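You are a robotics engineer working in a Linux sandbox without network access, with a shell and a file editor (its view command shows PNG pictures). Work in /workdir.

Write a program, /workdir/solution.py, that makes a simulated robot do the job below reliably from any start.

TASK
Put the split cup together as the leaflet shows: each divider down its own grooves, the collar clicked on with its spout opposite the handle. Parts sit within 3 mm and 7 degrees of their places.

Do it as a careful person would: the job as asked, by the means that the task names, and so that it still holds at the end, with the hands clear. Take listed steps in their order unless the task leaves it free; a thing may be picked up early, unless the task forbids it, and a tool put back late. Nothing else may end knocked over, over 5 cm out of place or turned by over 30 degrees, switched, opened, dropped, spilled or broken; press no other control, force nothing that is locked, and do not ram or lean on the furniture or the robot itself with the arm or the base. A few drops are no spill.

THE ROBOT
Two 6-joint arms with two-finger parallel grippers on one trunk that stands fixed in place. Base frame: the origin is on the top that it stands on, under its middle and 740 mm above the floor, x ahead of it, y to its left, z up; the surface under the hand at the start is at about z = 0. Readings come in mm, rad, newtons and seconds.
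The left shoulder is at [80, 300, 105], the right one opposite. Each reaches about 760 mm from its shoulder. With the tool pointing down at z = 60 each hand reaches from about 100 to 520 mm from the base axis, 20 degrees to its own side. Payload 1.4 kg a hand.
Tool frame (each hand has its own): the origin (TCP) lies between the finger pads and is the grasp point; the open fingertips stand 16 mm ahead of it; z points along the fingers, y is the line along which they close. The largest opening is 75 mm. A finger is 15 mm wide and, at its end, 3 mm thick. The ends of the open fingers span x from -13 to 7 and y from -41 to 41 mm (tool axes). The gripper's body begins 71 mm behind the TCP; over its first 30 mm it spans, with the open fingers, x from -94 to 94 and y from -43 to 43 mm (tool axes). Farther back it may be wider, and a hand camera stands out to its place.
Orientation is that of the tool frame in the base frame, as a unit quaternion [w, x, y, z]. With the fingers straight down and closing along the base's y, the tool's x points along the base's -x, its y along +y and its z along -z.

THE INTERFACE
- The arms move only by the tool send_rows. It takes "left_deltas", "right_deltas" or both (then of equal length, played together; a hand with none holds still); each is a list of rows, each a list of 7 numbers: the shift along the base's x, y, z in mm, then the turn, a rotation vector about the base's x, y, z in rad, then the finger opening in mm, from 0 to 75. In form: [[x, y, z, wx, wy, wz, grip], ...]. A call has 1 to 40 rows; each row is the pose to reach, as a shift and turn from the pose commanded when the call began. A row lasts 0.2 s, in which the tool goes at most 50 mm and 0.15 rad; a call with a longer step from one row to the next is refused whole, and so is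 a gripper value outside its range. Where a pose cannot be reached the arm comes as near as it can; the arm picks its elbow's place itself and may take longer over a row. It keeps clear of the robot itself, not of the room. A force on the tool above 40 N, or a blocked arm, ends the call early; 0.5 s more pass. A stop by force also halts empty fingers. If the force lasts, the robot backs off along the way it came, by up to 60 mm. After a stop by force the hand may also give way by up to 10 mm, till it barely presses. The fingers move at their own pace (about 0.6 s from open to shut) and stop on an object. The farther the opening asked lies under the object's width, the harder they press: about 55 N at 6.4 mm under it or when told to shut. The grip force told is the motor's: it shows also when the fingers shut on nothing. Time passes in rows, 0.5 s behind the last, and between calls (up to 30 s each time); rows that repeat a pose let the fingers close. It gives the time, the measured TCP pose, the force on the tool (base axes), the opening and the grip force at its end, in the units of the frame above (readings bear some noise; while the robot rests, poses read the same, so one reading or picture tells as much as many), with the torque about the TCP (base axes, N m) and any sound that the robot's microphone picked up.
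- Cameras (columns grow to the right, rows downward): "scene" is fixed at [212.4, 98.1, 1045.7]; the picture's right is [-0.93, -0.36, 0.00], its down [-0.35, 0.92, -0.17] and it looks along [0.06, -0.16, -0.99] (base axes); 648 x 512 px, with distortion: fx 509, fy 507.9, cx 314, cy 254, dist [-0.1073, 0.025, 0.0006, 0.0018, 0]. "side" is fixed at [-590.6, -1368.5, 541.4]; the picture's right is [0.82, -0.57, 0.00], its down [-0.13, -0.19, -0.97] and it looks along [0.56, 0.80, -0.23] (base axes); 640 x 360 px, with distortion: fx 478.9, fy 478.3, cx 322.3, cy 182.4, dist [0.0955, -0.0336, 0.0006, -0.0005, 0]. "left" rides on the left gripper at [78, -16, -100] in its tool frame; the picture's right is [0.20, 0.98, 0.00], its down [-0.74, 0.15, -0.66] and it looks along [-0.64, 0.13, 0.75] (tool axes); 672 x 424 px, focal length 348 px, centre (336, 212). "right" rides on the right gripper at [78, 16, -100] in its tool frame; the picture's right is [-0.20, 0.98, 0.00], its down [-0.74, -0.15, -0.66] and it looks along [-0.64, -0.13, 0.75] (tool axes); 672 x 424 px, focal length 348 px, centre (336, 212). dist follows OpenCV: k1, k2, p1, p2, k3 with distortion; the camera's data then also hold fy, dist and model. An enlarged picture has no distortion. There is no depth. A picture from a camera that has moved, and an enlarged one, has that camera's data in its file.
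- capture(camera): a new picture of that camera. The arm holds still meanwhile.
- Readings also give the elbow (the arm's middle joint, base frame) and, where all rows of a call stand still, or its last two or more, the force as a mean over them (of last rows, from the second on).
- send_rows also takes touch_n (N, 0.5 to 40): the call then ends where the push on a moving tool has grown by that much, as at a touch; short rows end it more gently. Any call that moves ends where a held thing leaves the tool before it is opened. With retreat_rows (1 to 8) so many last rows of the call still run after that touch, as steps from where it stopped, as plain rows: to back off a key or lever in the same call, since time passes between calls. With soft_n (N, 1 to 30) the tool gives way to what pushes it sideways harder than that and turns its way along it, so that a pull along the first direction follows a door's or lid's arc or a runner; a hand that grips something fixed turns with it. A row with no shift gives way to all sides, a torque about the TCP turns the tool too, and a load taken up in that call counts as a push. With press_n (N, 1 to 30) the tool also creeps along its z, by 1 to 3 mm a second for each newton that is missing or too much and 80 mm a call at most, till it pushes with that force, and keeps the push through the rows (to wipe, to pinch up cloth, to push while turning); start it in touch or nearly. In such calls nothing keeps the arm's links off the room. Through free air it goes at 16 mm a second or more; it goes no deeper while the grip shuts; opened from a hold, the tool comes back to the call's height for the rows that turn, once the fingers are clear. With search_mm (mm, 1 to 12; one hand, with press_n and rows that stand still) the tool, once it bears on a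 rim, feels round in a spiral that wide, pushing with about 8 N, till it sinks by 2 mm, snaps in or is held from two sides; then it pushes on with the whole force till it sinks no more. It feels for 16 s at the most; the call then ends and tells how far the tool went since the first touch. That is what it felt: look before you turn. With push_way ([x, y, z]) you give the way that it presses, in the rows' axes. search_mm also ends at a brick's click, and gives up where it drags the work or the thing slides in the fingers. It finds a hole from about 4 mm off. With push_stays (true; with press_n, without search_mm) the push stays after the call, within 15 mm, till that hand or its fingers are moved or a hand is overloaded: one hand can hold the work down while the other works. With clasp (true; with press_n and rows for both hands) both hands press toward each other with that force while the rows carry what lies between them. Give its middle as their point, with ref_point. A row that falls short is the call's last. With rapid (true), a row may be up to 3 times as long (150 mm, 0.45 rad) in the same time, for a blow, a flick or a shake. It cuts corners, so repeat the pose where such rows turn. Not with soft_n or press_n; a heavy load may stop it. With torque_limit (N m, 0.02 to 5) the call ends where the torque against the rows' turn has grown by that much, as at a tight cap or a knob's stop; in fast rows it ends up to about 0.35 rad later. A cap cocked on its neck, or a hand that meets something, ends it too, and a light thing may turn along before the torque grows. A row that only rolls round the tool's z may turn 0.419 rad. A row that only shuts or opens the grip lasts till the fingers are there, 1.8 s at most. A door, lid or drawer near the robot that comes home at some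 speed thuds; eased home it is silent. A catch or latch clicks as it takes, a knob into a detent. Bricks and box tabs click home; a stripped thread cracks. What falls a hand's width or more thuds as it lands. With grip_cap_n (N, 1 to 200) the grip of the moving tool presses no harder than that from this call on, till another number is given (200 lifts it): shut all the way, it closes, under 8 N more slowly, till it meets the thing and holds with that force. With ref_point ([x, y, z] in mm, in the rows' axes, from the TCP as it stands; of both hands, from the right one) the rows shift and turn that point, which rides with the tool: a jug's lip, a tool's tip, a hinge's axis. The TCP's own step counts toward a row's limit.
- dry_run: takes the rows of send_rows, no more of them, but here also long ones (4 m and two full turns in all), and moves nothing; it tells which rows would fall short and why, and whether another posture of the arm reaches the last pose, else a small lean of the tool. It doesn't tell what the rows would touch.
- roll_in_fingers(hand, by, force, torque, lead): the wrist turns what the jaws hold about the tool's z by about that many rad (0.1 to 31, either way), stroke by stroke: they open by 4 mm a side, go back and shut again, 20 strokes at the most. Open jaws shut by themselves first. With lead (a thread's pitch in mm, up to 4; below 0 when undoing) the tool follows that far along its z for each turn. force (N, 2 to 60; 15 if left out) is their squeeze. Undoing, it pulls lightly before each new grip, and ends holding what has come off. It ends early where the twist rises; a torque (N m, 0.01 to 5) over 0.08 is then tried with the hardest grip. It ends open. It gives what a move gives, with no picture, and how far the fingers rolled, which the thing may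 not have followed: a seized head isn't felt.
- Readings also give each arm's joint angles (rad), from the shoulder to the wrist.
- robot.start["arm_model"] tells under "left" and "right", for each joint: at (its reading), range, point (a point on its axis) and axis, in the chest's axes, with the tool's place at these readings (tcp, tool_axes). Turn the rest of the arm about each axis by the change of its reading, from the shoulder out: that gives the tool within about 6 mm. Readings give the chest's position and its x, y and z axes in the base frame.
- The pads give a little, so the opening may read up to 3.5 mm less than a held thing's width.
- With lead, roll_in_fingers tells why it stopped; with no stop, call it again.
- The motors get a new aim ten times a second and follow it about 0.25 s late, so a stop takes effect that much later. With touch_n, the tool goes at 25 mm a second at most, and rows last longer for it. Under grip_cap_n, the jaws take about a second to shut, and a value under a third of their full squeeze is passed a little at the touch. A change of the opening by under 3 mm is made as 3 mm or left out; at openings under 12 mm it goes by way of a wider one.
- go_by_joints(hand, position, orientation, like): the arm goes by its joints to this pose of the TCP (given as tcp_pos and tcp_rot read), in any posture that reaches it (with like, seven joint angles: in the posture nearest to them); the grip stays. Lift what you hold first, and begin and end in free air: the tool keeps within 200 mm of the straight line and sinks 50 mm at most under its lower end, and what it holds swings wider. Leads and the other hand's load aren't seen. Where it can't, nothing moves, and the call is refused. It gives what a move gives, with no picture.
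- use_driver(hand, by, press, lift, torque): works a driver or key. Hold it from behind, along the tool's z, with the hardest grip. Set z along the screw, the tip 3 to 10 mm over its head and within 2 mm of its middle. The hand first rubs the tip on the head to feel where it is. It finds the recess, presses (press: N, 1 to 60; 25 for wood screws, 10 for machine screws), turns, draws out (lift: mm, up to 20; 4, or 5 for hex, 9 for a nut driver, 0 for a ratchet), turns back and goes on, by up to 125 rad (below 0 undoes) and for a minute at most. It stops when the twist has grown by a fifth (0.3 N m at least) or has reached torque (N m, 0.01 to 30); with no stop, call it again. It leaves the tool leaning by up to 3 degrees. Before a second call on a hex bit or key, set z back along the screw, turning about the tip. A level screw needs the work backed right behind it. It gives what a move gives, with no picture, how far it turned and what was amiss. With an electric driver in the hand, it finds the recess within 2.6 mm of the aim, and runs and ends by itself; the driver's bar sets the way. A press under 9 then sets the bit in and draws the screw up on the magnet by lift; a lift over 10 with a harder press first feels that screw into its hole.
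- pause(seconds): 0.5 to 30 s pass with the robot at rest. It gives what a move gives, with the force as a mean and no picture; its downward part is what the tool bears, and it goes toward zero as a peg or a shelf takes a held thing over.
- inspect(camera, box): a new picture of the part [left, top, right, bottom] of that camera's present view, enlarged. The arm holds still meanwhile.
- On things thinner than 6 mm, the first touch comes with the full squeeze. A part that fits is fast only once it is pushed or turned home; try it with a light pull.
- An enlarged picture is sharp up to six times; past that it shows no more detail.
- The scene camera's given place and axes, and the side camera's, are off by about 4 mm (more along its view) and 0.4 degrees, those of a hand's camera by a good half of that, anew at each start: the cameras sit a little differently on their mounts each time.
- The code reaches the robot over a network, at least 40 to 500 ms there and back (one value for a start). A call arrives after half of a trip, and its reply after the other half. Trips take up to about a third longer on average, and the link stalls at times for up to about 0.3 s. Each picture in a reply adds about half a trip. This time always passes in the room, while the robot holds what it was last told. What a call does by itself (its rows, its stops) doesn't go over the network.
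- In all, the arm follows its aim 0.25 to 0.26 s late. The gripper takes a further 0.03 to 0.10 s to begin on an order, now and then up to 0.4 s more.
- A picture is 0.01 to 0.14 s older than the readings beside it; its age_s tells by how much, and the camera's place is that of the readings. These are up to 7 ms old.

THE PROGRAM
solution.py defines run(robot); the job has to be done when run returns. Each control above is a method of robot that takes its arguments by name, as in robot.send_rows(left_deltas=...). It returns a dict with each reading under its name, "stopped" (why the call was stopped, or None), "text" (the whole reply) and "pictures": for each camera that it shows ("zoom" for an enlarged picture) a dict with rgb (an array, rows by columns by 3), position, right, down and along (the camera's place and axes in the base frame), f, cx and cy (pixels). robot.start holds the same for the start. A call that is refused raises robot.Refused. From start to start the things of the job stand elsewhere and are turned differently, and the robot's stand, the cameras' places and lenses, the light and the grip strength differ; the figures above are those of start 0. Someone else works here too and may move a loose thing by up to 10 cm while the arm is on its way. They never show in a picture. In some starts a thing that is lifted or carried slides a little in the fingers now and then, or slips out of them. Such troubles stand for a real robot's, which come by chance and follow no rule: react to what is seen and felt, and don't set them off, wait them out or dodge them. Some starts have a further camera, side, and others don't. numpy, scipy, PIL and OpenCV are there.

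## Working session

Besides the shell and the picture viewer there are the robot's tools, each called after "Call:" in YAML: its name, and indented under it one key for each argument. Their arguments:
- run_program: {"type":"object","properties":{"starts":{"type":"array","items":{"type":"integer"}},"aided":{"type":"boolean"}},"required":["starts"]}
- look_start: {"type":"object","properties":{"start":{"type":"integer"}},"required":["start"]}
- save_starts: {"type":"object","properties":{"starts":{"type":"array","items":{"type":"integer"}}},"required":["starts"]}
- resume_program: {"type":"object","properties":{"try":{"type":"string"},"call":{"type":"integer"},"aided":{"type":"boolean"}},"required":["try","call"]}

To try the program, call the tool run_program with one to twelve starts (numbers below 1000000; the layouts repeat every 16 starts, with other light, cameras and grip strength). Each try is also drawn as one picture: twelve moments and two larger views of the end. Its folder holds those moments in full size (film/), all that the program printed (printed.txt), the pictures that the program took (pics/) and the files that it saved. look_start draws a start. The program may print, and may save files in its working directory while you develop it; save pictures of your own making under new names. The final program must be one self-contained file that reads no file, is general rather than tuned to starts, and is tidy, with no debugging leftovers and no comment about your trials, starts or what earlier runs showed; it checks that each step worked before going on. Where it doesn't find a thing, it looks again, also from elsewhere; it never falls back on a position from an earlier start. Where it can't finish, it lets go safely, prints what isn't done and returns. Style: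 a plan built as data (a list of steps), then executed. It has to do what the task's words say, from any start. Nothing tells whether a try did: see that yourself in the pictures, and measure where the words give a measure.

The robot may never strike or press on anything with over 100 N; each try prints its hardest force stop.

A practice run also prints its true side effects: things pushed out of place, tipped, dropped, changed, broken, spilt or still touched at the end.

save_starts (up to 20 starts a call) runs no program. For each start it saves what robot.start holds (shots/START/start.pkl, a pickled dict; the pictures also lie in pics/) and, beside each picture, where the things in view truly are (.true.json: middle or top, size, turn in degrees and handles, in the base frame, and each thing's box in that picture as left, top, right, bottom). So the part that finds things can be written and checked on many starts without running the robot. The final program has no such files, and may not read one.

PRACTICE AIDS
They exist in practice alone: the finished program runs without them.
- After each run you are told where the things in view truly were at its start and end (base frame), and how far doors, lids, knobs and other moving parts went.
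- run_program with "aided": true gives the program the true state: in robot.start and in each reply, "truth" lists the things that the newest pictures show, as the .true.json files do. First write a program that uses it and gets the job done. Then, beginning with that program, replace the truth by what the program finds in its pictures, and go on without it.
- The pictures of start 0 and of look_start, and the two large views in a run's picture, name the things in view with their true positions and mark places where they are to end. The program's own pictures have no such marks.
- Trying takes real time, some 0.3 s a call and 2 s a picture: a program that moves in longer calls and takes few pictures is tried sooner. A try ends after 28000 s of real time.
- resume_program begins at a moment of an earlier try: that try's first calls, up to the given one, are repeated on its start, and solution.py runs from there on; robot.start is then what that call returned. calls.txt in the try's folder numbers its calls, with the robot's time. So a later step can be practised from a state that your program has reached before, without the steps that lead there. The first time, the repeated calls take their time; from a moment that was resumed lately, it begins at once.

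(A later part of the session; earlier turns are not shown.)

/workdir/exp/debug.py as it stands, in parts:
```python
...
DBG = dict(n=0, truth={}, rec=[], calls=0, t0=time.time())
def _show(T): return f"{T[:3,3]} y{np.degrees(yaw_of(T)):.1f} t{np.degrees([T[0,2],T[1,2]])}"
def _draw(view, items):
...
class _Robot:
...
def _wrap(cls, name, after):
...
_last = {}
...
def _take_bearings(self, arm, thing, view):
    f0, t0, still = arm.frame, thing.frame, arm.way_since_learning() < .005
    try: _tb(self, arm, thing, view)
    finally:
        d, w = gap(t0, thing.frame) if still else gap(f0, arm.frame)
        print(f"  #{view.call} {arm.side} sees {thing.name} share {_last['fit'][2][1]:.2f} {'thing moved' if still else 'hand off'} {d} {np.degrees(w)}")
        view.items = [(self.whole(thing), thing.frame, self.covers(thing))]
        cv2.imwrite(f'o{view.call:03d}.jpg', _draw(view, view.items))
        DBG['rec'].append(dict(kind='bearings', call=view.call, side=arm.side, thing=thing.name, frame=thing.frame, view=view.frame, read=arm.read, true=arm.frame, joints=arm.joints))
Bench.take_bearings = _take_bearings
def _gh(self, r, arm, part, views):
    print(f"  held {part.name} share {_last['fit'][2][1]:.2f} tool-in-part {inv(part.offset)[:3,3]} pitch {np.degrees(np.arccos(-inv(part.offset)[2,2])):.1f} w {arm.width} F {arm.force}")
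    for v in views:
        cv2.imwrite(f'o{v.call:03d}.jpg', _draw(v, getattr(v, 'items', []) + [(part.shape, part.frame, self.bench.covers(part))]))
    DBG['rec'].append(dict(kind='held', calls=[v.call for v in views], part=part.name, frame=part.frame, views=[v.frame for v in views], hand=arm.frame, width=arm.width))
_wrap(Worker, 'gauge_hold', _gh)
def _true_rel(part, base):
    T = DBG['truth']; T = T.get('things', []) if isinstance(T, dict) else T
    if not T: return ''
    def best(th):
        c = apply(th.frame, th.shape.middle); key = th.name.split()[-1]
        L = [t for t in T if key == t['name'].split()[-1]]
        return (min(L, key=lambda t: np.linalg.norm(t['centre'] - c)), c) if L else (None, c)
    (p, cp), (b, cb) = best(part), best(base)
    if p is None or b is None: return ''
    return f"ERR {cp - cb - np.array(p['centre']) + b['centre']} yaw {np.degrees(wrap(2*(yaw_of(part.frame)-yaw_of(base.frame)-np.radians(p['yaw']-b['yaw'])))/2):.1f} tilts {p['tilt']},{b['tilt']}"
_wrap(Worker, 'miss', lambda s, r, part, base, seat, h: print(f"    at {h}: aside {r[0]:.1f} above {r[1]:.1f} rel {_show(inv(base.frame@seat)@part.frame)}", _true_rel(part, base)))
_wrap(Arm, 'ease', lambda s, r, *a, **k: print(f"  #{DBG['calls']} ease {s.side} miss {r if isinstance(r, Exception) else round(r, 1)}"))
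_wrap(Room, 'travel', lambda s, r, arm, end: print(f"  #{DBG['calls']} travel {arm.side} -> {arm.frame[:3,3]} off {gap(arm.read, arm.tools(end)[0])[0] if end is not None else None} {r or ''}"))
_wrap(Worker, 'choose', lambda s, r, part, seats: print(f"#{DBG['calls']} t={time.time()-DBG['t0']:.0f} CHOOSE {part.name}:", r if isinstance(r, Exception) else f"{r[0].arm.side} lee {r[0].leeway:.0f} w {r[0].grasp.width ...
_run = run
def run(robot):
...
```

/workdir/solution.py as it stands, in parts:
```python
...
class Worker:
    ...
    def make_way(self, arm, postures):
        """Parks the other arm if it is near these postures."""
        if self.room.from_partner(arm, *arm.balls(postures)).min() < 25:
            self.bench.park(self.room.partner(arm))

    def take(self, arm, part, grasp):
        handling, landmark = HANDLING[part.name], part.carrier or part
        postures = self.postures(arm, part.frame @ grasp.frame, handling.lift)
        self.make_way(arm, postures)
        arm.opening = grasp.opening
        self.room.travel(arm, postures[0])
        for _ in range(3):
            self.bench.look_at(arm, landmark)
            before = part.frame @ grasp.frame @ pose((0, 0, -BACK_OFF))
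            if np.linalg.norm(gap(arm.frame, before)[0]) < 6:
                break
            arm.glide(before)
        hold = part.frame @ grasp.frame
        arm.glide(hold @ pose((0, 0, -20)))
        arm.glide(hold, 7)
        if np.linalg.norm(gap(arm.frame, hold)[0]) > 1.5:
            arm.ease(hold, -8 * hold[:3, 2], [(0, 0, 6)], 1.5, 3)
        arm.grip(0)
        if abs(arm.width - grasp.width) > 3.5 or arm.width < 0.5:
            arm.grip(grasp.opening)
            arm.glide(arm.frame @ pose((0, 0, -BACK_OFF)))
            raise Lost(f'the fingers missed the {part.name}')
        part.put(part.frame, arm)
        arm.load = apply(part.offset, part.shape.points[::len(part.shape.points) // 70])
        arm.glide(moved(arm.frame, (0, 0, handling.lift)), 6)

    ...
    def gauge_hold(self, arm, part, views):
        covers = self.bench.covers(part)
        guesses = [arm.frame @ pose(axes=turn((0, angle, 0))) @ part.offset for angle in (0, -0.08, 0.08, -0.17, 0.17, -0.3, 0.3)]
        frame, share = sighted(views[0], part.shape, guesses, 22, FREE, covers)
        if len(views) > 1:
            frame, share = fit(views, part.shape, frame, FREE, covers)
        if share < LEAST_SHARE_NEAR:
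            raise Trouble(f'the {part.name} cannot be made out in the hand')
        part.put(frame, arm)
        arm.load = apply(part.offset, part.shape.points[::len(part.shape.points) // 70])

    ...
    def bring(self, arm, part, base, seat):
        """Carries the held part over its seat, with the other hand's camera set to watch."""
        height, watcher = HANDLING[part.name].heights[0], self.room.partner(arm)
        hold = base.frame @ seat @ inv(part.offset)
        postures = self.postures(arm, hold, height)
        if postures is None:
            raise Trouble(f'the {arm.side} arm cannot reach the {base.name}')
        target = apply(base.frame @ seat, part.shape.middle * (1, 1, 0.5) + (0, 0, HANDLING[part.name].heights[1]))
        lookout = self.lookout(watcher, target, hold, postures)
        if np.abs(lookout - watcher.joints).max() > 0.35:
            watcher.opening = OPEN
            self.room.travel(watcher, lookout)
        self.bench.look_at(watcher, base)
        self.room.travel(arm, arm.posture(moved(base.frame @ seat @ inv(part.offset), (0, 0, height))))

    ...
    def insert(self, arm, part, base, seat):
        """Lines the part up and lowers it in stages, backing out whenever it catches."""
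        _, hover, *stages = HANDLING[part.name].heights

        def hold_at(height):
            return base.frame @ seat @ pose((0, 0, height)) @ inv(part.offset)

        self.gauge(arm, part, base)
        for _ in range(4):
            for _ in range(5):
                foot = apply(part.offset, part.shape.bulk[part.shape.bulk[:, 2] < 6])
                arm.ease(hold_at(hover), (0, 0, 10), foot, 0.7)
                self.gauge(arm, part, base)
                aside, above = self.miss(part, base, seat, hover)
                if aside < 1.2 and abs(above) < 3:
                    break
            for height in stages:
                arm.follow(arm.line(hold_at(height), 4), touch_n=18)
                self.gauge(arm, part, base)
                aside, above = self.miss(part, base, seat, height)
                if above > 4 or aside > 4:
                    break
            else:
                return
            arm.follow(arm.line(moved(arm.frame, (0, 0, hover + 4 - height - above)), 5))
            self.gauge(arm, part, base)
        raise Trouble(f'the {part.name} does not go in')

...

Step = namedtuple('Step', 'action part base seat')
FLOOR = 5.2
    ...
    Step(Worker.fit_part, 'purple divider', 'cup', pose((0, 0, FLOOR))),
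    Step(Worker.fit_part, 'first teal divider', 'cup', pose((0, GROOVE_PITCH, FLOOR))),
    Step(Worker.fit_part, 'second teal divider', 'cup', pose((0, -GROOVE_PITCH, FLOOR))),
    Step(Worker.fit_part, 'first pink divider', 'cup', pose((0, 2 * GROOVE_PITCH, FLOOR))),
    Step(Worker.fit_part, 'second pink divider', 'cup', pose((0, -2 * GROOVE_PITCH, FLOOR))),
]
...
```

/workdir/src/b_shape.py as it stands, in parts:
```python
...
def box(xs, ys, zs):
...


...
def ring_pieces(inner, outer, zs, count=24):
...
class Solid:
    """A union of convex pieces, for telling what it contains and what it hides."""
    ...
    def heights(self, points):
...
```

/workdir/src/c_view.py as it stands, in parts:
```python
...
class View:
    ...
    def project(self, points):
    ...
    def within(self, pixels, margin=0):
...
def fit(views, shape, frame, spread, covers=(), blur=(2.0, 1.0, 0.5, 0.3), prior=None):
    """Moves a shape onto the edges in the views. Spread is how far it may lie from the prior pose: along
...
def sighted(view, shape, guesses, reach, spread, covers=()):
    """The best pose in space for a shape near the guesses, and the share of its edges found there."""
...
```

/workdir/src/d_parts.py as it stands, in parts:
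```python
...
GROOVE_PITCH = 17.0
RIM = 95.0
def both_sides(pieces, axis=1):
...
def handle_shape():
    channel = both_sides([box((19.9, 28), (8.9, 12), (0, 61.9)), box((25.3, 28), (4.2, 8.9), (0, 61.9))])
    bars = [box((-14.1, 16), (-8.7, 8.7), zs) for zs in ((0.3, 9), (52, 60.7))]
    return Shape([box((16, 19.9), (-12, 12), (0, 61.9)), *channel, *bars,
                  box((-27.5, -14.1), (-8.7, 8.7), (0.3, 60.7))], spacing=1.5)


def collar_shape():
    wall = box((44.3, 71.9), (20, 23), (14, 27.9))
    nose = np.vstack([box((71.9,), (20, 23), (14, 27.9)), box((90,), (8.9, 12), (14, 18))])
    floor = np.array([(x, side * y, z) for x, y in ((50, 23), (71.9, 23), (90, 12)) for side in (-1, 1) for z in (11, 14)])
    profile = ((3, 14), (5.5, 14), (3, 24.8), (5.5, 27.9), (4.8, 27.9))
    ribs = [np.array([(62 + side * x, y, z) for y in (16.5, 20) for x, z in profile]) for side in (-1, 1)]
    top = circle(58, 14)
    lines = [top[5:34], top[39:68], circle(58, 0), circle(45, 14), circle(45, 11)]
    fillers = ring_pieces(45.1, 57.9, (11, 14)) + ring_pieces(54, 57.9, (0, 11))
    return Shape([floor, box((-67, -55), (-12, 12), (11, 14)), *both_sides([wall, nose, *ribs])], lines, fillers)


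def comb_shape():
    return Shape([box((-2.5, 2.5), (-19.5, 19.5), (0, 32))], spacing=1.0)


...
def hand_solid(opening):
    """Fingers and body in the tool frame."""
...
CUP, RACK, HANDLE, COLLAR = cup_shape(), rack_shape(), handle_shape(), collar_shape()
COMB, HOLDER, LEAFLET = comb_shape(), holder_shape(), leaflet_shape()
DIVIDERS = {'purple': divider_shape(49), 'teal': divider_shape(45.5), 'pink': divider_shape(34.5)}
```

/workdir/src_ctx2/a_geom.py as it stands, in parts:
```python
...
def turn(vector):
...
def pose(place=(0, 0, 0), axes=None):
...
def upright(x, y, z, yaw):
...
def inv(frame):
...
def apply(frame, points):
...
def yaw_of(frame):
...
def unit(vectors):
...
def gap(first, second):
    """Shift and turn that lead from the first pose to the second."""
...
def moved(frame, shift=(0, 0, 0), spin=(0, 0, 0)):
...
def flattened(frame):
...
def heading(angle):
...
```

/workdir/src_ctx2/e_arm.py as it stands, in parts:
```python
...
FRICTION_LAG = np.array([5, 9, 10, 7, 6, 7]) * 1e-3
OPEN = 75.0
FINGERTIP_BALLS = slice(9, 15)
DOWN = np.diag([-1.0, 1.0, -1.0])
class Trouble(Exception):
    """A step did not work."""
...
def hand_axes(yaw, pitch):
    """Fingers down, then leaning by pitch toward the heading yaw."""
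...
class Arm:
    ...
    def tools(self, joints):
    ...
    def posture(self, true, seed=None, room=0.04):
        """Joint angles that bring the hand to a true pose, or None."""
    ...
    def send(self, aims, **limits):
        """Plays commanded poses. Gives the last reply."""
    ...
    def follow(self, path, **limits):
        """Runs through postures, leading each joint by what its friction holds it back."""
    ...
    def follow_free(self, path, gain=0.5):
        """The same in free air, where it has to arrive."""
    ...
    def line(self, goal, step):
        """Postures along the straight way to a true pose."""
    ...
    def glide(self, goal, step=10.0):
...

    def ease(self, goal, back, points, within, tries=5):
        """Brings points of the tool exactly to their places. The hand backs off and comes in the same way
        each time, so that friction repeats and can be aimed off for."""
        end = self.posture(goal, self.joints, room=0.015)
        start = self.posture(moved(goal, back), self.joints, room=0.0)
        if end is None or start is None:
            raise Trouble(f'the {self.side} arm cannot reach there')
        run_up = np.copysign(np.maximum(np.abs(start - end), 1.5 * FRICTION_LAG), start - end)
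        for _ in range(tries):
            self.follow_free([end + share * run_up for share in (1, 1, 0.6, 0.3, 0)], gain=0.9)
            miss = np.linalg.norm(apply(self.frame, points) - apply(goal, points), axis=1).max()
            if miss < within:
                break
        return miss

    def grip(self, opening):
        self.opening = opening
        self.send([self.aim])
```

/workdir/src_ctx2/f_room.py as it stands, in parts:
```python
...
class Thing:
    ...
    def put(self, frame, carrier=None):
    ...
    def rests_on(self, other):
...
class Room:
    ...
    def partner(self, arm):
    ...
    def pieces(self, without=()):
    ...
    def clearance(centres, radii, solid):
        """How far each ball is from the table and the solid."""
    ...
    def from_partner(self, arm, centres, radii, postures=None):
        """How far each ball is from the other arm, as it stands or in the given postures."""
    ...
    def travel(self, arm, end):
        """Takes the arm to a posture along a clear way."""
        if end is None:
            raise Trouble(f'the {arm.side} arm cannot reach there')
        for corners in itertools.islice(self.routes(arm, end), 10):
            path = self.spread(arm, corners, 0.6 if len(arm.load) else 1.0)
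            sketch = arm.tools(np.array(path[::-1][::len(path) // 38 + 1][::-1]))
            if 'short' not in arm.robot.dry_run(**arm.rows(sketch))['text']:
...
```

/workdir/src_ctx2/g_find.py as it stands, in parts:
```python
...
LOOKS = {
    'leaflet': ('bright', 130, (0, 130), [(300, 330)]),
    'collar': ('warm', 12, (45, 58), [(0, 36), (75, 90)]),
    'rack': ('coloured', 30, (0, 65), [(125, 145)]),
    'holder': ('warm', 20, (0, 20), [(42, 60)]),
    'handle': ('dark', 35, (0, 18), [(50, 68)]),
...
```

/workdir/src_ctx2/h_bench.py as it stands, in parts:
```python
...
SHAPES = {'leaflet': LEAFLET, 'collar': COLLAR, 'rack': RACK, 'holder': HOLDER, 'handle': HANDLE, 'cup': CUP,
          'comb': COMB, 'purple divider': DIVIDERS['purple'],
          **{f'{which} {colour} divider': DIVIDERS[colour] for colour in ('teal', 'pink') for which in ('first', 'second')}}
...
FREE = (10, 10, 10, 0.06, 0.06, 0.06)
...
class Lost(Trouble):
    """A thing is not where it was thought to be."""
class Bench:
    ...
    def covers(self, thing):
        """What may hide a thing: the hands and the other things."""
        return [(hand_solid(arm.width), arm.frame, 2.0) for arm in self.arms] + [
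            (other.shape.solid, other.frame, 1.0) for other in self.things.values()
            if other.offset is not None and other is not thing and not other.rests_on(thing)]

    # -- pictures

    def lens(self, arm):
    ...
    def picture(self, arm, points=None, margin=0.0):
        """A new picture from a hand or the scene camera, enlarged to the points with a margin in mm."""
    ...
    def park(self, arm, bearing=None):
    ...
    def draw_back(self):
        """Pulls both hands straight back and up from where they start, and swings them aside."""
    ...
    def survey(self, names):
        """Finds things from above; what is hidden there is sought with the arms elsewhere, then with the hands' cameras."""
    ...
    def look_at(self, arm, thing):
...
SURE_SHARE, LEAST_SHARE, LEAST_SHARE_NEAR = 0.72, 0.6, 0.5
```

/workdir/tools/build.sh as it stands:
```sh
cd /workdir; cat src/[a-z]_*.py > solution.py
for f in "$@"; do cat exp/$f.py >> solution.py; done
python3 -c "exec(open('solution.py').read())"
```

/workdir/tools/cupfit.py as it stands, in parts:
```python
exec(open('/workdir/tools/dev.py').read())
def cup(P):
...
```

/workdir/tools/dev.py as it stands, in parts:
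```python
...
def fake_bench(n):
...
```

```bash
cd /workdir; python3 - <<'E'
s=open('src/e_arm.py').read()
a=s.index('    def ease(self'); b=s.index('    def grip(self')
s=s[:a]+'''    def ease(self, goal, back):
        """Backs off and comes in to a pose. Each joint arrives the same way round every time, so that its
        friction and play repeat and can be aimed off for."""
        end = self.posture(goal, self.joints, room=0.015)
        start = self.posture(moved(goal, back), self.joints, room=0.0)
        if end is None or start is None:
            raise Trouble(f'the {self.side} arm cannot reach there')
        run_up = np.copysign(np.maximum(np.abs(start - end), 2.5 * FRICTION_LAG), start - end + 0.3 * FRICTION_LAG)
        self.follow_free([end + share * run_up for share in (1, 1, 0.8, 0.6, 0.4, 0.2, 0.1, 0)], gain=0.5)

'''+s[b:]
open('src/e_arm.py','w').write(s)

s=open('src/d_parts.py').read()
s=s.replace("""box((-27.5, -14.1), (-8.7, 8.7), (0.3, 60.7))], spacing=1.5)""","""box((-27.5, -14.1), (-8.7, 8.7), (0.3, 60.7))], spacing=1.5, plain=True)""")
s=s.replace("*both_sides([wall, nose, *ribs])], lines, fillers)","*both_sides([wall, nose, *ribs])], lines, fillers,\n                 plain=True)")
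s=s.replace("(0, 32))], spacing=1.0)","(0, 32))], spacing=1.0, plain=True)")
s=s.replace("DIVIDERS = {","CUP_WALL = Solid(ring_pieces(50, 53, (0, RIM - 1)))\nDIVIDERS = {")
open('src/d_parts.py','w').write(s)

s=open('src/h_bench.py').read()
s=s.replace('''        """What may hide a thing: the hands and the other things."""
        return [(hand_solid(arm.width), arm.frame, 2.0) for arm in self.arms] + [
            (other.shape.solid, other.frame, 1.0) for other in self.things.values()
            if other.offset is not None and other is not thing and not other.rests_on(thing)]
''','''        """What may hide a thing: the hands and the other things."""
        others = [other for other in self.things.values()
                  if other.offset is not None and other is not thing and not other.rests_on(thing)]
        return ([(hand_solid(arm.width), arm.frame, 2.0) for arm in self.arms]
                + [(other.shape.solid, other.frame, 0.4) for other in others]
                + [(CUP_WALL, other.frame, 0.0) for other in others if other.shape is CUP])
''')
open('src/h_bench.py','w').write(s)
E
cat > src/i_job.py <<'E'
# ---------------------------------------------------------------- how each part is handled

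# A grasp is the tool's pose in the part's frame, with the opening before, while and after holding.
Grasp = namedtuple('Grasp', 'frame opening width let_go')
# grasps serve to fit a part, spare ones only to shift it on the table. lift: how far it is drawn straight up.
# heights: above its seat, where it arrives, is lined up, is checked and is let go.
# slack: how far off it may be lined up, along its x and y. turns: the ways round in which it fits.
Handling = namedtuple('Handling', 'grasps spare lift heights slack turns')
BACK_OFF = 50.0
PADS, TIPS = 6.0, 16.0


def grasps_at(point, bearings, pitches, *openings, ahead=PADS):
    """Grasps that put the fingers' pads, or their tips, on a point."""
    return [Grasp(pose(point, hand_axes(*np.radians((bearing, pitch)))) @ pose((0, 0, -ahead)), *openings)
            for pitch in pitches for bearing in bearings]


def band_grasps():
    return [grasp for angle in (60, -60, 90, -90, 125, -125) for grasp in
            grasps_at((*51.5 * heading(np.radians(angle)), 13), (angle + 90, angle - 90), (0, 20, 38), 40, 13, 34)]


def flange_presses(angle):
    """The open fingertips on the collar's flange, to one side of its middle."""
    return grasps_at((*33 * heading(np.radians(angle)), 14), (angle, angle + 180), (0, 10, 20, 30), OPEN, OPEN, OPEN, ahead=TIPS)


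DIVIDER_HANDLING = Handling(grasps_at((0, 0, 100), (0, 180), (45, 52, 60), 30, 3, 10), [],
                            32, (112, 96, 72, 1), (2.0, 1.4), (0, 180))
HANDLING = {
    **{name: DIVIDER_HANDLING for name in SHAPES if 'divider' in name},
    'handle': Handling(grasps_at((-20, 0, 48), (0, 180), (0, 15, 30, 45), 50, 17.4, 40), [],
                       30, (100, 80, 66, 48, 0), (0.9, 1.8), (0,)),
    'collar': Handling(grasps_at((63, 0, 22), (180, 0), (0, 12, 25), 72, 46, 65), band_grasps(),
                       30, (42, 17, 4), (1.3, 1.3), (0,)),
    'comb': Handling(grasps_at((0, 0, 25), (90, -90), (0, 12, 25, 40), 30, 5, 16), [],
                     30, (40, 19, 8, 0), (1.2, 0.9), (0, 180)),
}
Way = namedtuple('Way', 'leeway arm grasp frame')
AMPLE = 11.0


def bearing_of(hand):
    return yaw_of(hand @ pose(axes=DOWN))


class Planner:
    """Chooses arms, grasps and places."""

    def __init__(self, room):
        self.room = room

    @staticmethod
    def postures(arm, hold, rise):
        """The arm backed off from a hold, at it, and raised from it; None if one is out of reach."""
        postures = [None]
        for frame in (moved(hold, (0, 0, rise)), hold, hold @ pose((0, 0, -BACK_OFF))):
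            postures.append(arm.posture(frame, postures[-1]))
            if postures[-1] is None:
                return None
        return np.array(postures[:0:-1])

    def leeway(self, arm, hold, rise, opening, solid):
        """The least room, in mm, that the arm has for working at a hold."""
        postures = self.postures(arm, hold, rise)
        if postures is None:
            return -np.inf
        room = self.room.clearance(*arm.balls(postures, opening), solid)
        room[:, FINGERTIP_BALLS] += 16
        return min(room[:, :ARM_BALLS].min(), 150 * min(map(arm.room, postures)))

    def ways(self, grasps):
        return [Way(AMPLE, arm, grasp, None) for arm in self.room.arms for grasp in grasps]

    def holds(self, part, frames, ways, fitting=False):
        """Those of the ways that also serve for the part at one of these poses, the best first."""
        solid, handling, found = Solid(self.room.pieces([part])), HANDLING[part.name], []
        for (before, arm, grasp, _), frame in itertools.product(ways, frames):
            needs = (handling.heights[0], grasp.let_go) if fitting else (handling.lift, grasp.opening)
            found.append(Way(min(before, self.leeway(arm, frame @ grasp.frame, *needs, solid)), arm, grasp, frame))
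        return sorted([way for way in found if way.leeway > 2], key=lambda way: -way.leeway)

    def free_spots(self, part, way):
        """Poses on the table where a part could stand for being taken in this way."""
        solid, size = Solid(self.room.pieces([part])), np.linalg.norm(part.shape.bulk[:, :2], axis=1).max()
        for swing, distance, bearing in itertools.product(np.radians((0, 30, -30, 60, -60)), (300, 250, 350, 400, 200, 450),
                                                          np.radians(sorted(range(-90, 91, 10), key=abs))):
            x, y = way.arm.base + distance * heading(bearing)
            if x > 130 and abs(y) < 430 and solid.distance([(x, y, 15), (x, y, 60)]).min() > size + 20:
                yield upright(x, y, 0, bearing + swing - bearing_of(way.grasp.frame))

    def spot_for(self, part, firsts, finals, wanted):
        """One of the first ways with a spot to which it can shift the part, for one of the final ways to take it."""
        for final in finals if firsts else []:
            for spot in self.free_spots(part, final):
                second = self.holds(part, [spot], [final._replace(leeway=AMPLE)])
                first = self.holds(part, [spot], firsts) if second and second[0].leeway >= max(wanted, 10) else []
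                if first and first[0].leeway >= wanted:
                    return first[0]
        return None

    def choose(self, part, seats):
        """The way to take a part, and whether that leads to its seat or only to a spot where it can be taken anew."""
        handling = HANDLING[part.name]
        here = self.holds(part, [part.frame], self.ways(handling.grasps))
        direct = self.holds(part, seats, here, fitting=True)
        if direct and (direct[0].leeway > 8 or part.carrier):
            return direct[0], True
        spare = self.holds(part, [part.frame], self.ways(handling.spare))
        finals = self.holds(part, seats, self.ways(handling.grasps), fitting=True)[:3]
        for wanted, firsts in ((AMPLE, here), (7, here), (AMPLE, spare), (7, spare), (2, here + spare)):
            way = self.spot_for(part, [way for way in firsts if way.leeway >= wanted], finals, wanted)
            if way:
                return way, False
        if direct:
            return direct[0], True
        raise Trouble(f'neither arm can take the {part.name} to its place')

    def lookouts(self, arm, target):
        """The arm's present posture, and others in which its camera faces the target."""
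        yield arm.joints
        for bearing, slope, distance in itertools.product(np.radians(np.arange(0, 360, 12)), (0.5, 0.7), (300, 350, 400, 450)):
            eye = target - distance * np.array([*np.cos(slope) * heading(bearing), -np.sin(slope)])
            if 40 < np.linalg.norm(eye[:2] - arm.base) < 560:
                hand = pose(axes=hand_axes(0, np.radians(50) - slope)) @ arm.mount
                axes = hand_axes(bearing - np.arctan2(hand[1, 2], hand[0, 2]), np.radians(50) - slope)
                joints = arm.posture(pose(eye - axes @ arm.mount[:3, 3], axes), room=0.1)
                if joints is not None:
                    yield joints

    def lookout(self, arm, target, hold, postures):
        """A posture from which the arm's camera watches the other hand work at a target, from the side."""
        solid, ways = Solid(self.room.pieces()), []
        for joints in self.lookouts(arm, target):
            eye = arm.tools(joints)[0] @ arm.mount
            sight = target - eye[:3, 3]
            askew = abs(np.sin(np.arctan2(sight[1], sight[0]) - bearing_of(hold)))
            balls = arm.balls(joints, OPEN)
            room = min(self.room.clearance(*balls, solid).min(), self.room.from_partner(arm, *balls, postures).min())
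            if askew > 0.4 and room > 12 and unit(sight) @ eye[:3, 2] > 0.975:
                ways.append((min(room, 35) - 25 * abs(askew - 0.85) - 0.06 * np.linalg.norm(sight) + 8 * unit(sight)[2]
                             + 12 * (joints is arm.joints), joints))
        return max(ways, key=lambda way: way[0])[1] if ways else None


E
cat > src/j_work.py <<'E'
# ---------------------------------------------------------------- the work

IN_HAND = (0.4, 0.4, 0.4, 0.004, 0.004, 0.004)


class Worker:
    def __init__(self, bench):
        self.bench, self.room, self.planner = bench, bench.room, Planner(bench.room)
        self.watcher = None

    # -- taking and leaving

    def make_way(self, arm, postures):
        """Parks the other arm if it is near these postures."""
        if postures is None:
            raise Trouble(f'the {arm.side} arm cannot reach there')
        if self.room.from_partner(arm, *arm.balls(postures)).min() < 25:
            self.bench.park(self.room.partner(arm))

    def approach(self, arm, part, grasp, landmark):
        """Brings the hand before a grasp, by what its camera shows."""
        postures = self.planner.postures(arm, part.frame @ grasp.frame, HANDLING[part.name].lift)
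        self.make_way(arm, postures)
        arm.opening = grasp.opening
        self.room.travel(arm, postures[0])
        for _ in range(3):
            self.bench.look_at(arm, landmark)
            before = part.frame @ grasp.frame @ pose((0, 0, -BACK_OFF))
            if np.linalg.norm(gap(arm.frame, before)[0]) < 6:
                break
            arm.glide(before)

    @staticmethod
    def hold(arm, part, frame):
        part.put(frame, arm)
        arm.load = apply(part.offset, part.shape.points[::len(part.shape.points) // 70])

    def take(self, arm, part, grasp):
        self.approach(arm, part, grasp, part.carrier or part)
        hold = part.frame @ grasp.frame
        arm.glide(hold @ pose((0, 0, -20)))
        for _ in range(3):
            arm.glide(hold, 7)
            if np.linalg.norm(gap(arm.frame, hold)[0]) < 2:
                break
        arm.grip(0)
        if abs(arm.width - grasp.width) > 3.5 or arm.width < 0.5:
            arm.grip(grasp.opening)
            arm.glide(arm.frame @ pose((0, 0, -BACK_OFF)))
            raise Lost(f'the fingers missed the {part.name}')
        self.hold(arm, part, part.frame)
        arm.glide(moved(arm.frame, (0, 0, HANDLING[part.name].lift)), 6)

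    @staticmethod
    def let_go(arm, part, grasp, frame, carrier=None):
        arm.load = arm.load[:0]
        arm.grip(grasp.let_go)
        part.put(frame, carrier)
        arm.glide(arm.frame @ pose((0, 0, -BACK_OFF)), 8)

    def set_down(self, arm, part, grasp, spot):
        postures = self.planner.postures(arm, spot @ inv(part.offset), HANDLING[part.name].lift)
        self.make_way(arm, postures)
        self.room.travel(arm, postures[-1])
        arm.glide(moved(spot, (0, 0, 10)) @ inv(part.offset), 7)
        arm.follow(arm.line(moved(spot, (0, 0, -4)) @ inv(part.offset), 2), touch_n=12)
        self.let_go(arm, part, grasp, flattened(part.frame))

    # -- measuring

    def watch(self, arm, base, target, hold, postures):
        """Sets the other hand's camera to watch this one work, if there is room for that."""
        self.watcher = self.room.partner(arm)
        lookout = self.planner.lookout(self.watcher, target, hold, postures)
        if lookout is None:
            self.watcher = None
            self.make_way(arm, postures)
            return
        if lookout is not self.watcher.joints:
            self.watcher.opening = OPEN
            self.room.travel(self.watcher, lookout)
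        self.bench.look_at(self.watcher, base)

    def views_of(self, arm, part, base):
        """Pictures of a part from the hands that can see it, each placed by the thing that the part goes on."""
        views = []
        for eye in (self.watcher, arm) if self.watcher else (arm,):
            lens = self.bench.lens(eye)
            if not views or 'divider' not in part.name and lens.within(lens.project(apply(base.frame, base.shape.points))).mean() > 0.6:
                self.bench.look_at(eye, base)
                views.append(self.bench.picture(eye, apply(part.frame, part.shape.bulk), 15))
        return views

    def gauge(self, arm, part, base, spread=FREE):
        """Measures how the held part lies."""
        views, covers = self.views_of(arm, part, base), self.bench.covers(part)
        guesses = [arm.frame @ pose(axes=turn((0, angle, 0))) @ part.offset for angle in (0, -0.08, 0.08, -0.17, 0.17, -0.3, 0.3)]
        frame, share = sighted(views[0], part.shape, guesses, 22, spread, covers)
        if len(views) > 1:
            frame, share = fit(views, part.shape, frame, FREE, covers)
        if share < LEAST_SHARE_NEAR:
            raise Trouble(f'the {part.name} cannot be made out in the hand')
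        self.hold(arm, part, frame)

    @staticmethod
    def miss(part, seat, height):
        """How far the part's foot is off its line over the seat, in units of its slack, and how far above a height."""
        foot = part.shape.bulk[part.shape.bulk[:, 2] < 6]
        off = apply(inv(seat) @ part.frame, foot) - foot
        return np.linalg.norm(off[:, :2] / HANDLING[part.name].slack, axis=1).max(), off[:, 2].mean() - height

    # -- fitting

    def bring(self, arm, part, base, seat):
        """Carries the held part over its seat."""
        arrival, hover = HANDLING[part.name].heights[:2]
        hold = base.frame @ seat @ inv(part.offset)
        postures = self.planner.postures(arm, hold, arrival)
        if postures is None:
            raise Trouble(f'the {arm.side} arm cannot reach the {base.name}')
        self.watch(arm, base, apply(base.frame @ seat, part.shape.middle * (1, 1, 0.5) + (0, 0, hover)), hold, postures)
        self.room.travel(arm, arm.posture(moved(base.frame @ seat @ inv(part.offset), (0, 0, arrival))))
        self.gauge(arm, part, base)

    def line_up(self, arm, part, base, seat):
        hover = HANDLING[part.name].heights[1]
        for attempt in range(16):
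            arm.ease(base.frame @ seat @ pose((0, 0, hover)) @ inv(part.offset), (0, 0, 15))
            allowed = 1 + 0.04 * attempt
            if self.miss(part, base.frame @ seat, hover)[0] < allowed or attempt == 0:
                self.gauge(arm, part, base)
                if self.miss(part, base.frame @ seat, hover)[0] < allowed:
                    return
        raise Trouble(f'the {part.name} cannot be lined up')

    def lower(self, arm, part, base, seat):
        """Lowers the lined-up part in stages. Tells whether it went down freely."""
        stages = HANDLING[part.name].heights[2:]
        for height in stages:
            arm.follow(arm.line(base.frame @ seat @ pose((0, 0, height)) @ inv(part.offset), 3), touch_n=15)
            if height != stages[-1] or len(stages) == 1:
                self.gauge(arm, part, base, IN_HAND)
            aside, above = self.miss(part, base.frame @ seat, height)
            if above > 4 or aside > 3:
                return False
        return True

    def insert(self, arm, part, base, seat):
        for _ in range(4):
            self.line_up(arm, part, base, seat)
            if self.lower(arm, part, base, seat):
                return
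            below = -self.miss(part, base.frame @ seat, HANDLING[part.name].heights[1] + 4)[1]
            arm.follow(arm.line(moved(arm.frame, (0, 0, below)), 5))
            self.gauge(arm, part, base)
        raise Trouble(f'the {part.name} does not go in')

    def fit_part(self, step):
        part, base = self.bench.things[step.part], self.bench.things[step.base]
        seats = [step.seat @ upright(0, 0, 0, np.radians(angle)) for angle in HANDLING[part.name].turns]
        for _ in range(3):
            (_, arm, grasp, target), final = self.planner.choose(part, [base.frame @ seat for seat in seats])
            seat = inv(base.frame) @ target
            self.take(arm, part, grasp)
            if final:
                self.bring(arm, part, base, seat)
                self.insert(arm, part, base, seat)
                self.let_go(arm, part, grasp, base.frame @ seat, base)
                return
            self.set_down(arm, part, grasp, target)

    def press_home(self, step):
        """Presses the collar down with the open fingertips, on one side of its middle and then on the other."""
        part, base = self.bench.things[step.part], self.bench.things[step.base]
        pairs = [[self.planner.holds(part, [part.frame], self.planner.ways(flange_presses(angle + side)))[:1]
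                  for side in (0, 180)] for angle in range(0, 180, 15)]
        pair = max([first + second for first, second in pairs if first and second], key=lambda pair: min(way.leeway for way in pair))
        for _, arm, grasp, _ in pair:
            self.approach(arm, part, grasp, base)
            arm.glide(moved(part.frame @ grasp.frame, (0, 0, 20)))
            arm.glide(moved(part.frame @ grasp.frame, (0, 0, 8)), 4)
            arm.send([arm.aim] * 12, press_n=25, push_way=[0, 0, -1])
            arm.glide(moved(arm.frame, (0, 0, 25)))


Step = namedtuple('Step', 'action part base seat')
FLOOR = 5.2
PLAN = [
    Step(Worker.fit_part, 'purple divider', 'cup', pose((0, 0, FLOOR))),
    Step(Worker.fit_part, 'first teal divider', 'cup', pose((0, GROOVE_PITCH, FLOOR))),
    Step(Worker.fit_part, 'second teal divider', 'cup', pose((0, -GROOVE_PITCH, FLOOR))),
    Step(Worker.fit_part, 'first pink divider', 'cup', pose((0, 2 * GROOVE_PITCH, FLOOR))),
    Step(Worker.fit_part, 'second pink divider', 'cup', pose((0, -2 * GROOVE_PITCH, FLOOR))),
    Step(Worker.fit_part, 'handle', 'cup', pose((-82.75, 0, 20))),
    Step(Worker.fit_part, 'collar', 'cup', pose((0, 0, 84))),
    Step(Worker.press_home, 'collar', 'cup', pose((0, 0, 84))),
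    Step(Worker.fit_part, 'comb', 'collar', pose((62, 0, 14))),
]


def run(robot):
    bench = Bench(robot)
    worker = Worker(bench)
    bench.draw_back()
    bench.survey(list(LOOKS))
    bench.things['comb'].put(bench.things['holder'].frame @ pose((0, 0, 8)), bench.things['holder'])
    for step in PLAN:
        step.action(worker, step)


E
sed -i 's/^FINGERTIP_BALLS = slice(9, 15)/FINGERTIP_BALLS, ARM_BALLS = slice(9, 15), 26/' src/e_arm.py
cat > tools/plan_test.py <<'E'
exec(open('/workdir/tools/dev.py').read())
import sys
for n in map(int,sys.argv[1:]):
    b=fake_bench(n);w=Planner(b.room);print('start',n)
    for st in PLAN:
        part,base=b.things[st.part],b.things[st.base];t0=time.time()
        if st.action is Worker.press_home:
            if n<2: print('   press',[[f'{x.arm.side[0]}{x.leeway:.0f}' for s in (0,180) for x in w.holds(part,[part.frame],w.ways(flange_presses(a+s)))[:1]] for a in range(0,180,15)])
            continue
        seats=[base.frame@st.seat@upright(0,0,0,np.radians(a)) for a in HANDLING[part.name].turns]
        o=''
        try:
            for k in range(3):
                (lee,arm,G,tg),fin=w.choose(part,seats);g=G.frame;o+=f' [{lee:.0f}] w{G.width}'
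                o+=f" {arm.side} p{np.degrees(np.arccos(-g[2,2])):.0f} b{np.degrees(yaw_of(g@pose(axes=DOWN))):.0f} "+('' if fin else f"{tg[:2,3].round()} {np.degrees(yaw_of(tg)):.0f} ;")
                part.put(tg,base if fin else None)
                if fin: break
            H=HANDLING[part.name];ob=b.room.partner(arm)
            q=w.lookout(ob,apply(tg,(0,0,H.heights[1])),tg@g,w.postures(arm,tg@g,H.heights[0]))
            if q is not None: c=ob.tools(q)[0]@ob.mount;o+=f" eye {c[:3,3].round()}"
        except Trouble as e: o+=str(e);part.put(seats[0],base)
        if n<2 or 'divider' not in st.part and (st.part!='comb' or n==6): print('  ',st.part,o,f'{time.time()-t0:.1f}s')
E
python3 tools/plan_test.py 0 1
```

```text
start 0
   purple divider  [11] w3 left p45 b0  eye [ 125. -214.  245.] 0.9s
   first teal divider  [11] w3 left p45 b0  eye [ 142. -214.  245.] 0.9s
   second teal divider  [11] w3 left p45 b0  eye [ 108. -214.  245.] 0.9s
   first pink divider  [11] w3 left p45 b0  eye [ 159. -214.  245.] 0.8s
   second pink divider  [11] w3 left p45 b0  eye [  91. -214.  245.] 0.9s
   handle  [11] w17.4 right p0 b180 [210.  40.] -60 ; [11] w17.4 left p15 b0  eye [ 125. -132.  244.] 1.1s
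   collar  [11] w46 right p12 b180  eye [125.  95. 245.] 0.7s
   press [['l11', 'l11'], ['l11', 'l11'], ['l11', 'l11'], ['l11', 'l11'], ['l11', 'l11'], ['l11', 'l11'], ['l11', 'l11'], ['r11', 'r11'], ['r11', 'r11'], ['r11', 'r11'], ['r11', 'r11'], ['l11', 'l11']]
   comb  [11] w5 right p12 b90  eye [184. 145. 285.] 0.9s
start 1
   purple divider  [11] w3 left p45 b0  eye [ 176. -353.  245.] 0.9s
   first teal divider  [11] w3 left p45 b0  eye [ 233. -373.  245.] 0.9s
   second teal divider  [11] w3 left p45 b0  eye [ 164. -365.  245.] 0.9s
   first pink divider  [11] w3 left p45 b0  eye [ 245. -361.  245.] 0.8s
   second pink divider  [11] w3 left p45 b0  eye [ 115. -336.  245.] 1.0s
   handle  [11] w17.4 right p0 b180 [ 214. -123.] -70 ; [11] w17.4 left p30 b0  eye [ 162. -327.  244.] 2.0s
   collar  [11] w13 right p38 b-145 [ 355. -352.] 170 ; [11] w46 right p0 b180 [ 355. -352.] 170 ; [11] w46 right p0 b180 [ 355. -352.] 170 ; eye [180. -48. 209.] 9.1s
   press [['r11', 'r11'], ['r11', 'r11'], ['r11', 'r11'], ['r11', 'r11'], ['r11', 'r11'], ['r11', 'r11'], ['r11', 'r11'], ['r11', 'r11'], ['r11', 'r11'], ['r11', 'r11'], ['r11', 'r11'], ['r11', 'r11']]
   comb  [11] w5 right p12 b-90  eye [ 30. -48. 249.] 0.6s
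```

```bash
cd /workdir; python3 - <<'E'
s=open('src/i_job.py').read()
s=s.replace('''        if direct and (direct[0].leeway > 8 or part.carrier):
            return direct[0], True
        spare = self.holds(part, [part.frame], self.ways(handling.spare))
        finals = self.holds(part, seats, self.ways(handling.grasps), fitting=True)[:3]
''','''        finals = self.holds(part, seats, self.ways(handling.grasps), fitting=True)[:3]
        if direct and (direct[0].leeway > min(8, finals[0].leeway - 2) or part.carrier):
            return direct[0], True
        spare = self.holds(part, [part.frame], self.ways(handling.spare))
''')
s=s.replace("(180, 0), (0, 12, 25), 72, 46, 65)","(180, 0), (0, 12, 24, 36), 72, 46, 65)")
open('src/i_job.py','w').write(s)
s=open('exp/debug.py').read()
a=s.index('def _gh(');b=s.index('def _true_rel')
s=s[:a]+'''_wrap(Worker, 'views_of', lambda s, r, *a: _last.update(views=r))
def _gh(self, r, arm, part, base, *a):
    if isinstance(r, Lost): return
    views = _last['views']
    print(f"  held {part.name[:10]} x{len(views)} share {_last['fit'][2][1]:.2f} tool-in-part {inv(part.offset)[:3,3]} pitch {np.degrees(np.arccos(-inv(part.offset)[2,2])):.1f} w {arm.width} F {arm.force} REL {_show(inv(base.frame)@part.frame)}", _true_rel(part, base))
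    for v in views:
        cv2.imwrite(f'o{v.call:03d}.jpg', _draw(v, getattr(v, 'items', []) + [(part.shape, part.frame if not isinstance(r, Exception) else _last['fit'][2][0], self.bench.covers(part))]))
    DBG['rec'].append(dict(kind='held', calls=[v.call for v in views], part=part.name, frame=part.frame, views=[v.frame for v in views], hand=arm.frame, width=arm.width, side=arm.side, things={n: t.frame for n, t in self.bench.things.items() if t.offset is not None}))
_wrap(Worker, 'gauge', _gh)
'''+s[b:]
a=s.index("_wrap(Worker, 'miss'");b=s.index("_wrap(Room, 'travel'")
s=s[:a]+'''_miss = Worker.miss
def _miss2(part, seat, h):
    r = _miss(part, seat, h); print(f"    #{DBG['calls']} at {h}: aside {r[0]:.1f} above {r[1]:.1f} {(inv(seat)@part.frame)[:2,3]}"); return r
Worker.miss = staticmethod(_miss2)
'''+s[b:]
s=s.replace("_wrap(Worker, 'choose'","_wrap(Planner, 'choose'")
s=s.replace("        print(f\"  #{view.call} {arm.side} sees","        if not still or np.abs(d).max() > 0.5 or _last['fit'][2][1] < 0.6: print(f\"  #{view.call} {arm.side} sees")
a=s.index('_run = run')
s=s[:a]+'''def _snap(worker, k):
    b = worker.bench; st = dict(b.robot.start)
    st['pictures'] = {n: {**p, 'rgb': p['rgb'].shape} for n, p in st['pictures'].items()}; st.pop('truth', None)
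    key = lambda c: None if c is None else c.name if isinstance(c, Thing) else b.arms.index(c)
    pickle.dump(dict(start=st, step=k, calls=DBG['calls'], things={n: (key(t.carrier), t.offset) for n, t in b.things.items()},
        arms=[{n: v for n, v in vars(a).items() if n not in ('robot', 'camera')} for a in b.arms]), open(f"state_{k}_{DBG['calls']}.pkl", 'wb'))
def _hook(k, step):
    def action(worker, st):
        _snap(worker, k); print(f"#{DBG['calls']} ===== STEP {k} {step.action.__name__} {step.part}"); step.action(worker, st)
    return step._replace(action=action)
PLAN[:] = [_hook(k, st) for k, st in enumerate(PLAN)]
RESUME = None
def _resume(robot):
    import base64; S = pickle.loads(base64.b64decode(RESUME))
    for p in S['start']['pictures'].values(): p['rgb'] = np.zeros(p['rgb'], np.uint8)
    robot.start = S['start']; DBG['calls'] = S['calls']; del PLAN[:S['step']]
    def restore(b, *a):
        for n, (c, o) in S['things'].items():
            b.things[n].offset = o; b.things[n].carrier = None if c is None else b.things[c] if isinstance(c, str) else b.arms[c]
        for arm, d in zip(b.arms, S['arms']): vars(arm).update(d)
        Bench.survey = survey
    survey = Bench.survey; Bench.draw_back = lambda s: None; Bench.survey = restore
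_run = run
def run(robot):
    robot = _Robot(robot)
    if RESUME: _resume(robot)
    try: _run(robot)
    except Exception: traceback.print_exc(file=__import__('sys').stdout)
    print(f"END calls {DBG['calls']} t={time.time()-DBG['t0']:.0f}")
    pickle.dump(DBG['rec'], open('rec.pkl', 'wb'))
'''
open('exp/debug.py','w').write(s)
E
cat > tools/resume.sh <<'E'
# usage: sh tools/resume.sh runs/NNN_startX STEP [exp files]  -> builds solution.py with the state embedded; prints the call number
cd /workdir; r=$1; k=$2; shift; shift; sh tools/build.sh debug "$@"
f=$(ls $r/state_${k}_*.pkl | head -1); echo "RESUME = '$(base64 -w0 $f)'" >> solution.py; echo $f
E
python3 tools/plan_test.py 1 | tail -4; sh tools/build.sh debug
```

```text
   handle  [11] w17.4 right p0 b180 [ 214. -123.] -70 ; [11] w17.4 left p30 b0  eye [ 162. -327.  244.] 1.9s
   collar  [9] w13 right p38 b-145 [ 342. -403.] 40 ; [11] w46 right p12 b0  eye [325. 105. 245.] 4.6s
   press [['r11', 'l11'], ['r11', 'l11'], ['r11', 'l11'], ['r11', 'r11'], ['r11', 'r11'], ['r11', 'r11'], ['r11', 'r11'], ['r11', 'r11'], ['r11', 'r11'], ['l11', 'r11'], ['l11', 'r7'], ['l11', 'r9']]
   comb  [11] w5 right p12 b-90  0.9s
```

Call:
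run_program:
  starts: [0]
  aided: true

```text
start 0: the program ran to its end; ended at 377 s after 252 calls; force stops 0; side effects: sc collar is still touched; picture: runs/014_start0/film.png
truly, at the start (base frame, mm): purple divider middle [399.0, 180.0, 62.0], turned -90.0 degrees; teal divider middle [357.0, 180.0, 62.0], turned -90.0 degrees; teal divider middle [441.0, 180.0, 62.0], turned -90.0 degrees; pink divider middle [273.0, 180.0, 62.0], turned -90.0 degrees; pink divider middle [315.0, 180.0, 62.0], turned -90.0 degrees; black handle middle [428.0, -196.0, 32.0], turned -55.0 degrees; flow comb middle [278.0, -350.0, 24.0], turned 0.0 degrees; spout collar middle [524.0, -347.0, 14.0], turned -130.0 degrees; split cup middle [338.0, -52.0, 48.0], turned -90.0 degrees; cup leaflet middle [652.0, 13.0, 133.0], turned -90.0 degrees
truly, at the end (base frame, mm): purple divider middle [334.0, -58.0, 59.0], turned -80.0 degrees; teal divider middle [350.0, -54.0, 59.0], turned -80.0 degrees; teal divider middle [317.0, -61.0, 59.0], turned -80.0 degrees; pink divider middle [367.0, -51.0, 59.0], turned -80.0 degrees; pink divider middle [301.0, -64.0, 59.0], turned -80.0 degrees; black handle middle [320.0, 24.0, 51.0], turned -80.0 degrees; flow comb middle [278.0, -350.0, 24.0], turned 0.0 degrees; spout collar middle [336.0, -68.0, 100.0], turned -79.0 degrees; split cup middle [333.0, -50.0, 48.0], turned -80.0 degrees; cup leaflet middle [652.0, 13.0, 133.0], turned -90.0 degrees
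 4.9 2.7] REL [ 1.1  0.6 99.8] y-0.4 t[ 0.4 -0.2] ERR [-0.2 -0.2  0.2] yaw 0.6 tilts 1,0
    #226 at 17: aside 1.3 above -1.2 [1.1 0.6]
    #227 at 17: aside 1.2 above -0.1 [0.1 1.2]
  #230 right sees cup share 0.76 hand off [-0.1  0.   0.2] [-0.1 -0.1 -0.1]
  held collar x2 share 0.76 tool-in-part [63.1 -1.1 29.1] pitch 0.4 w 45.4 F [3.  2.7 0.3] REL [ -0.3   1.4 100.9] y-0.4 t[-0.  -0.1] ERR [-0.5 -0.8 -0.7] yaw 0.6 tilts 0,0
    #231 at 17: aside 1.4 above -0.1 [-0.3  1.4]
    #232 at 17: aside 0.2 above 0.3 [ 0.  -0.2]
  #235 right sees cup share 0.76 hand off [ 0.4  0.3 -0.2] [0. 0. 0.]
  held collar x2 share 0.76 tool-in-part [62.6 -1.  29. ] pitch 0.3 w 45.4 F [1.8 3.8 0.6] REL [  0.3   0.1 101.1] y-0.1 t[0. 0.] ERR [ 0.3 -0.3 -0.5] yaw -0.1 tilts 0,0
    #236 at 17: aside 0.3 above 0.1 [0.3 0.1]
  #240 right sees cup share 0.79 hand off [ 0.1 -1.2  0.4] [ 0.1  0.  -0.1]
  held collar x2 share 0.75 tool-in-part [63.1 -1.  29.3] pitch 0.3 w 45.4 F [3.3 3.1 0.8] REL [ 0.1  0.  88.6] y0.2 t[0.2 0. ] ERR [ 0.3 -0.2  0. ] yaw 0.2 tilts 0,0
    #241 at 4: aside 0.2 above 0.6 [0.1 0. ]
#243 ===== STEP 7 press_home collar
  #245 travel right -> [ 110.6 -482.4  217.1] off [-1.3 -1.2 -2.3] 
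  #247 travel left -> [340.3 -64.5 163. ] off [-0.6  0.3 -3.1] 
  #248 left sees cup share 0.82 hand off [ 0.3  4.5 -2.9] [-0.   0.  -0.7]
  #252 travel left -> [ 335.5 -106.6   83.4] off [  4.3 108.7  76. ] there is no clear way for the left arm
Traceback (most recent call last):
  File "solution.py", line 1549, in run
    try: _run(robot)
         ~~~~^^^^^^^
  File "solution.py", line 1435, in run
    step.action(worker, step)
    ~~~~~~~~~~~^^^^^^^^^^^^^^
  File "solution.py", line 1531, in action
    _snap(worker, k); print(f"#{DBG['calls']} ===== STEP {k} {step.action.__name__} {step.part}"); step.action(worker, st)
                                                                                                   ~~~~~~~~~~~^^^^^^^^^^^^
  File "solution.py", line 1406, in press_home
    self.approach(arm, part, grasp, base)
    ~~~~~~~~~~~~~^^^^^^^^^^^^^^^^^^^^^^^^
  File "solution.py", line 1252, in approach
    self.room.travel(arm, postures[0])
    ~~~~~~~~~~~~~~~~^^^^^^^^^^^^^^^^^^
  File "solution.py", line 1468, in g
    try: r = f(self, *a, **k)
             ~^^^^^^^^^^^^^^^
  File "solution.py", line 820, in travel
    raise Trouble(f'there is no clear way for the {arm.side} arm')
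<run_path>.Trouble: there is no clear way for the left arm
END calls 252 t=604
```

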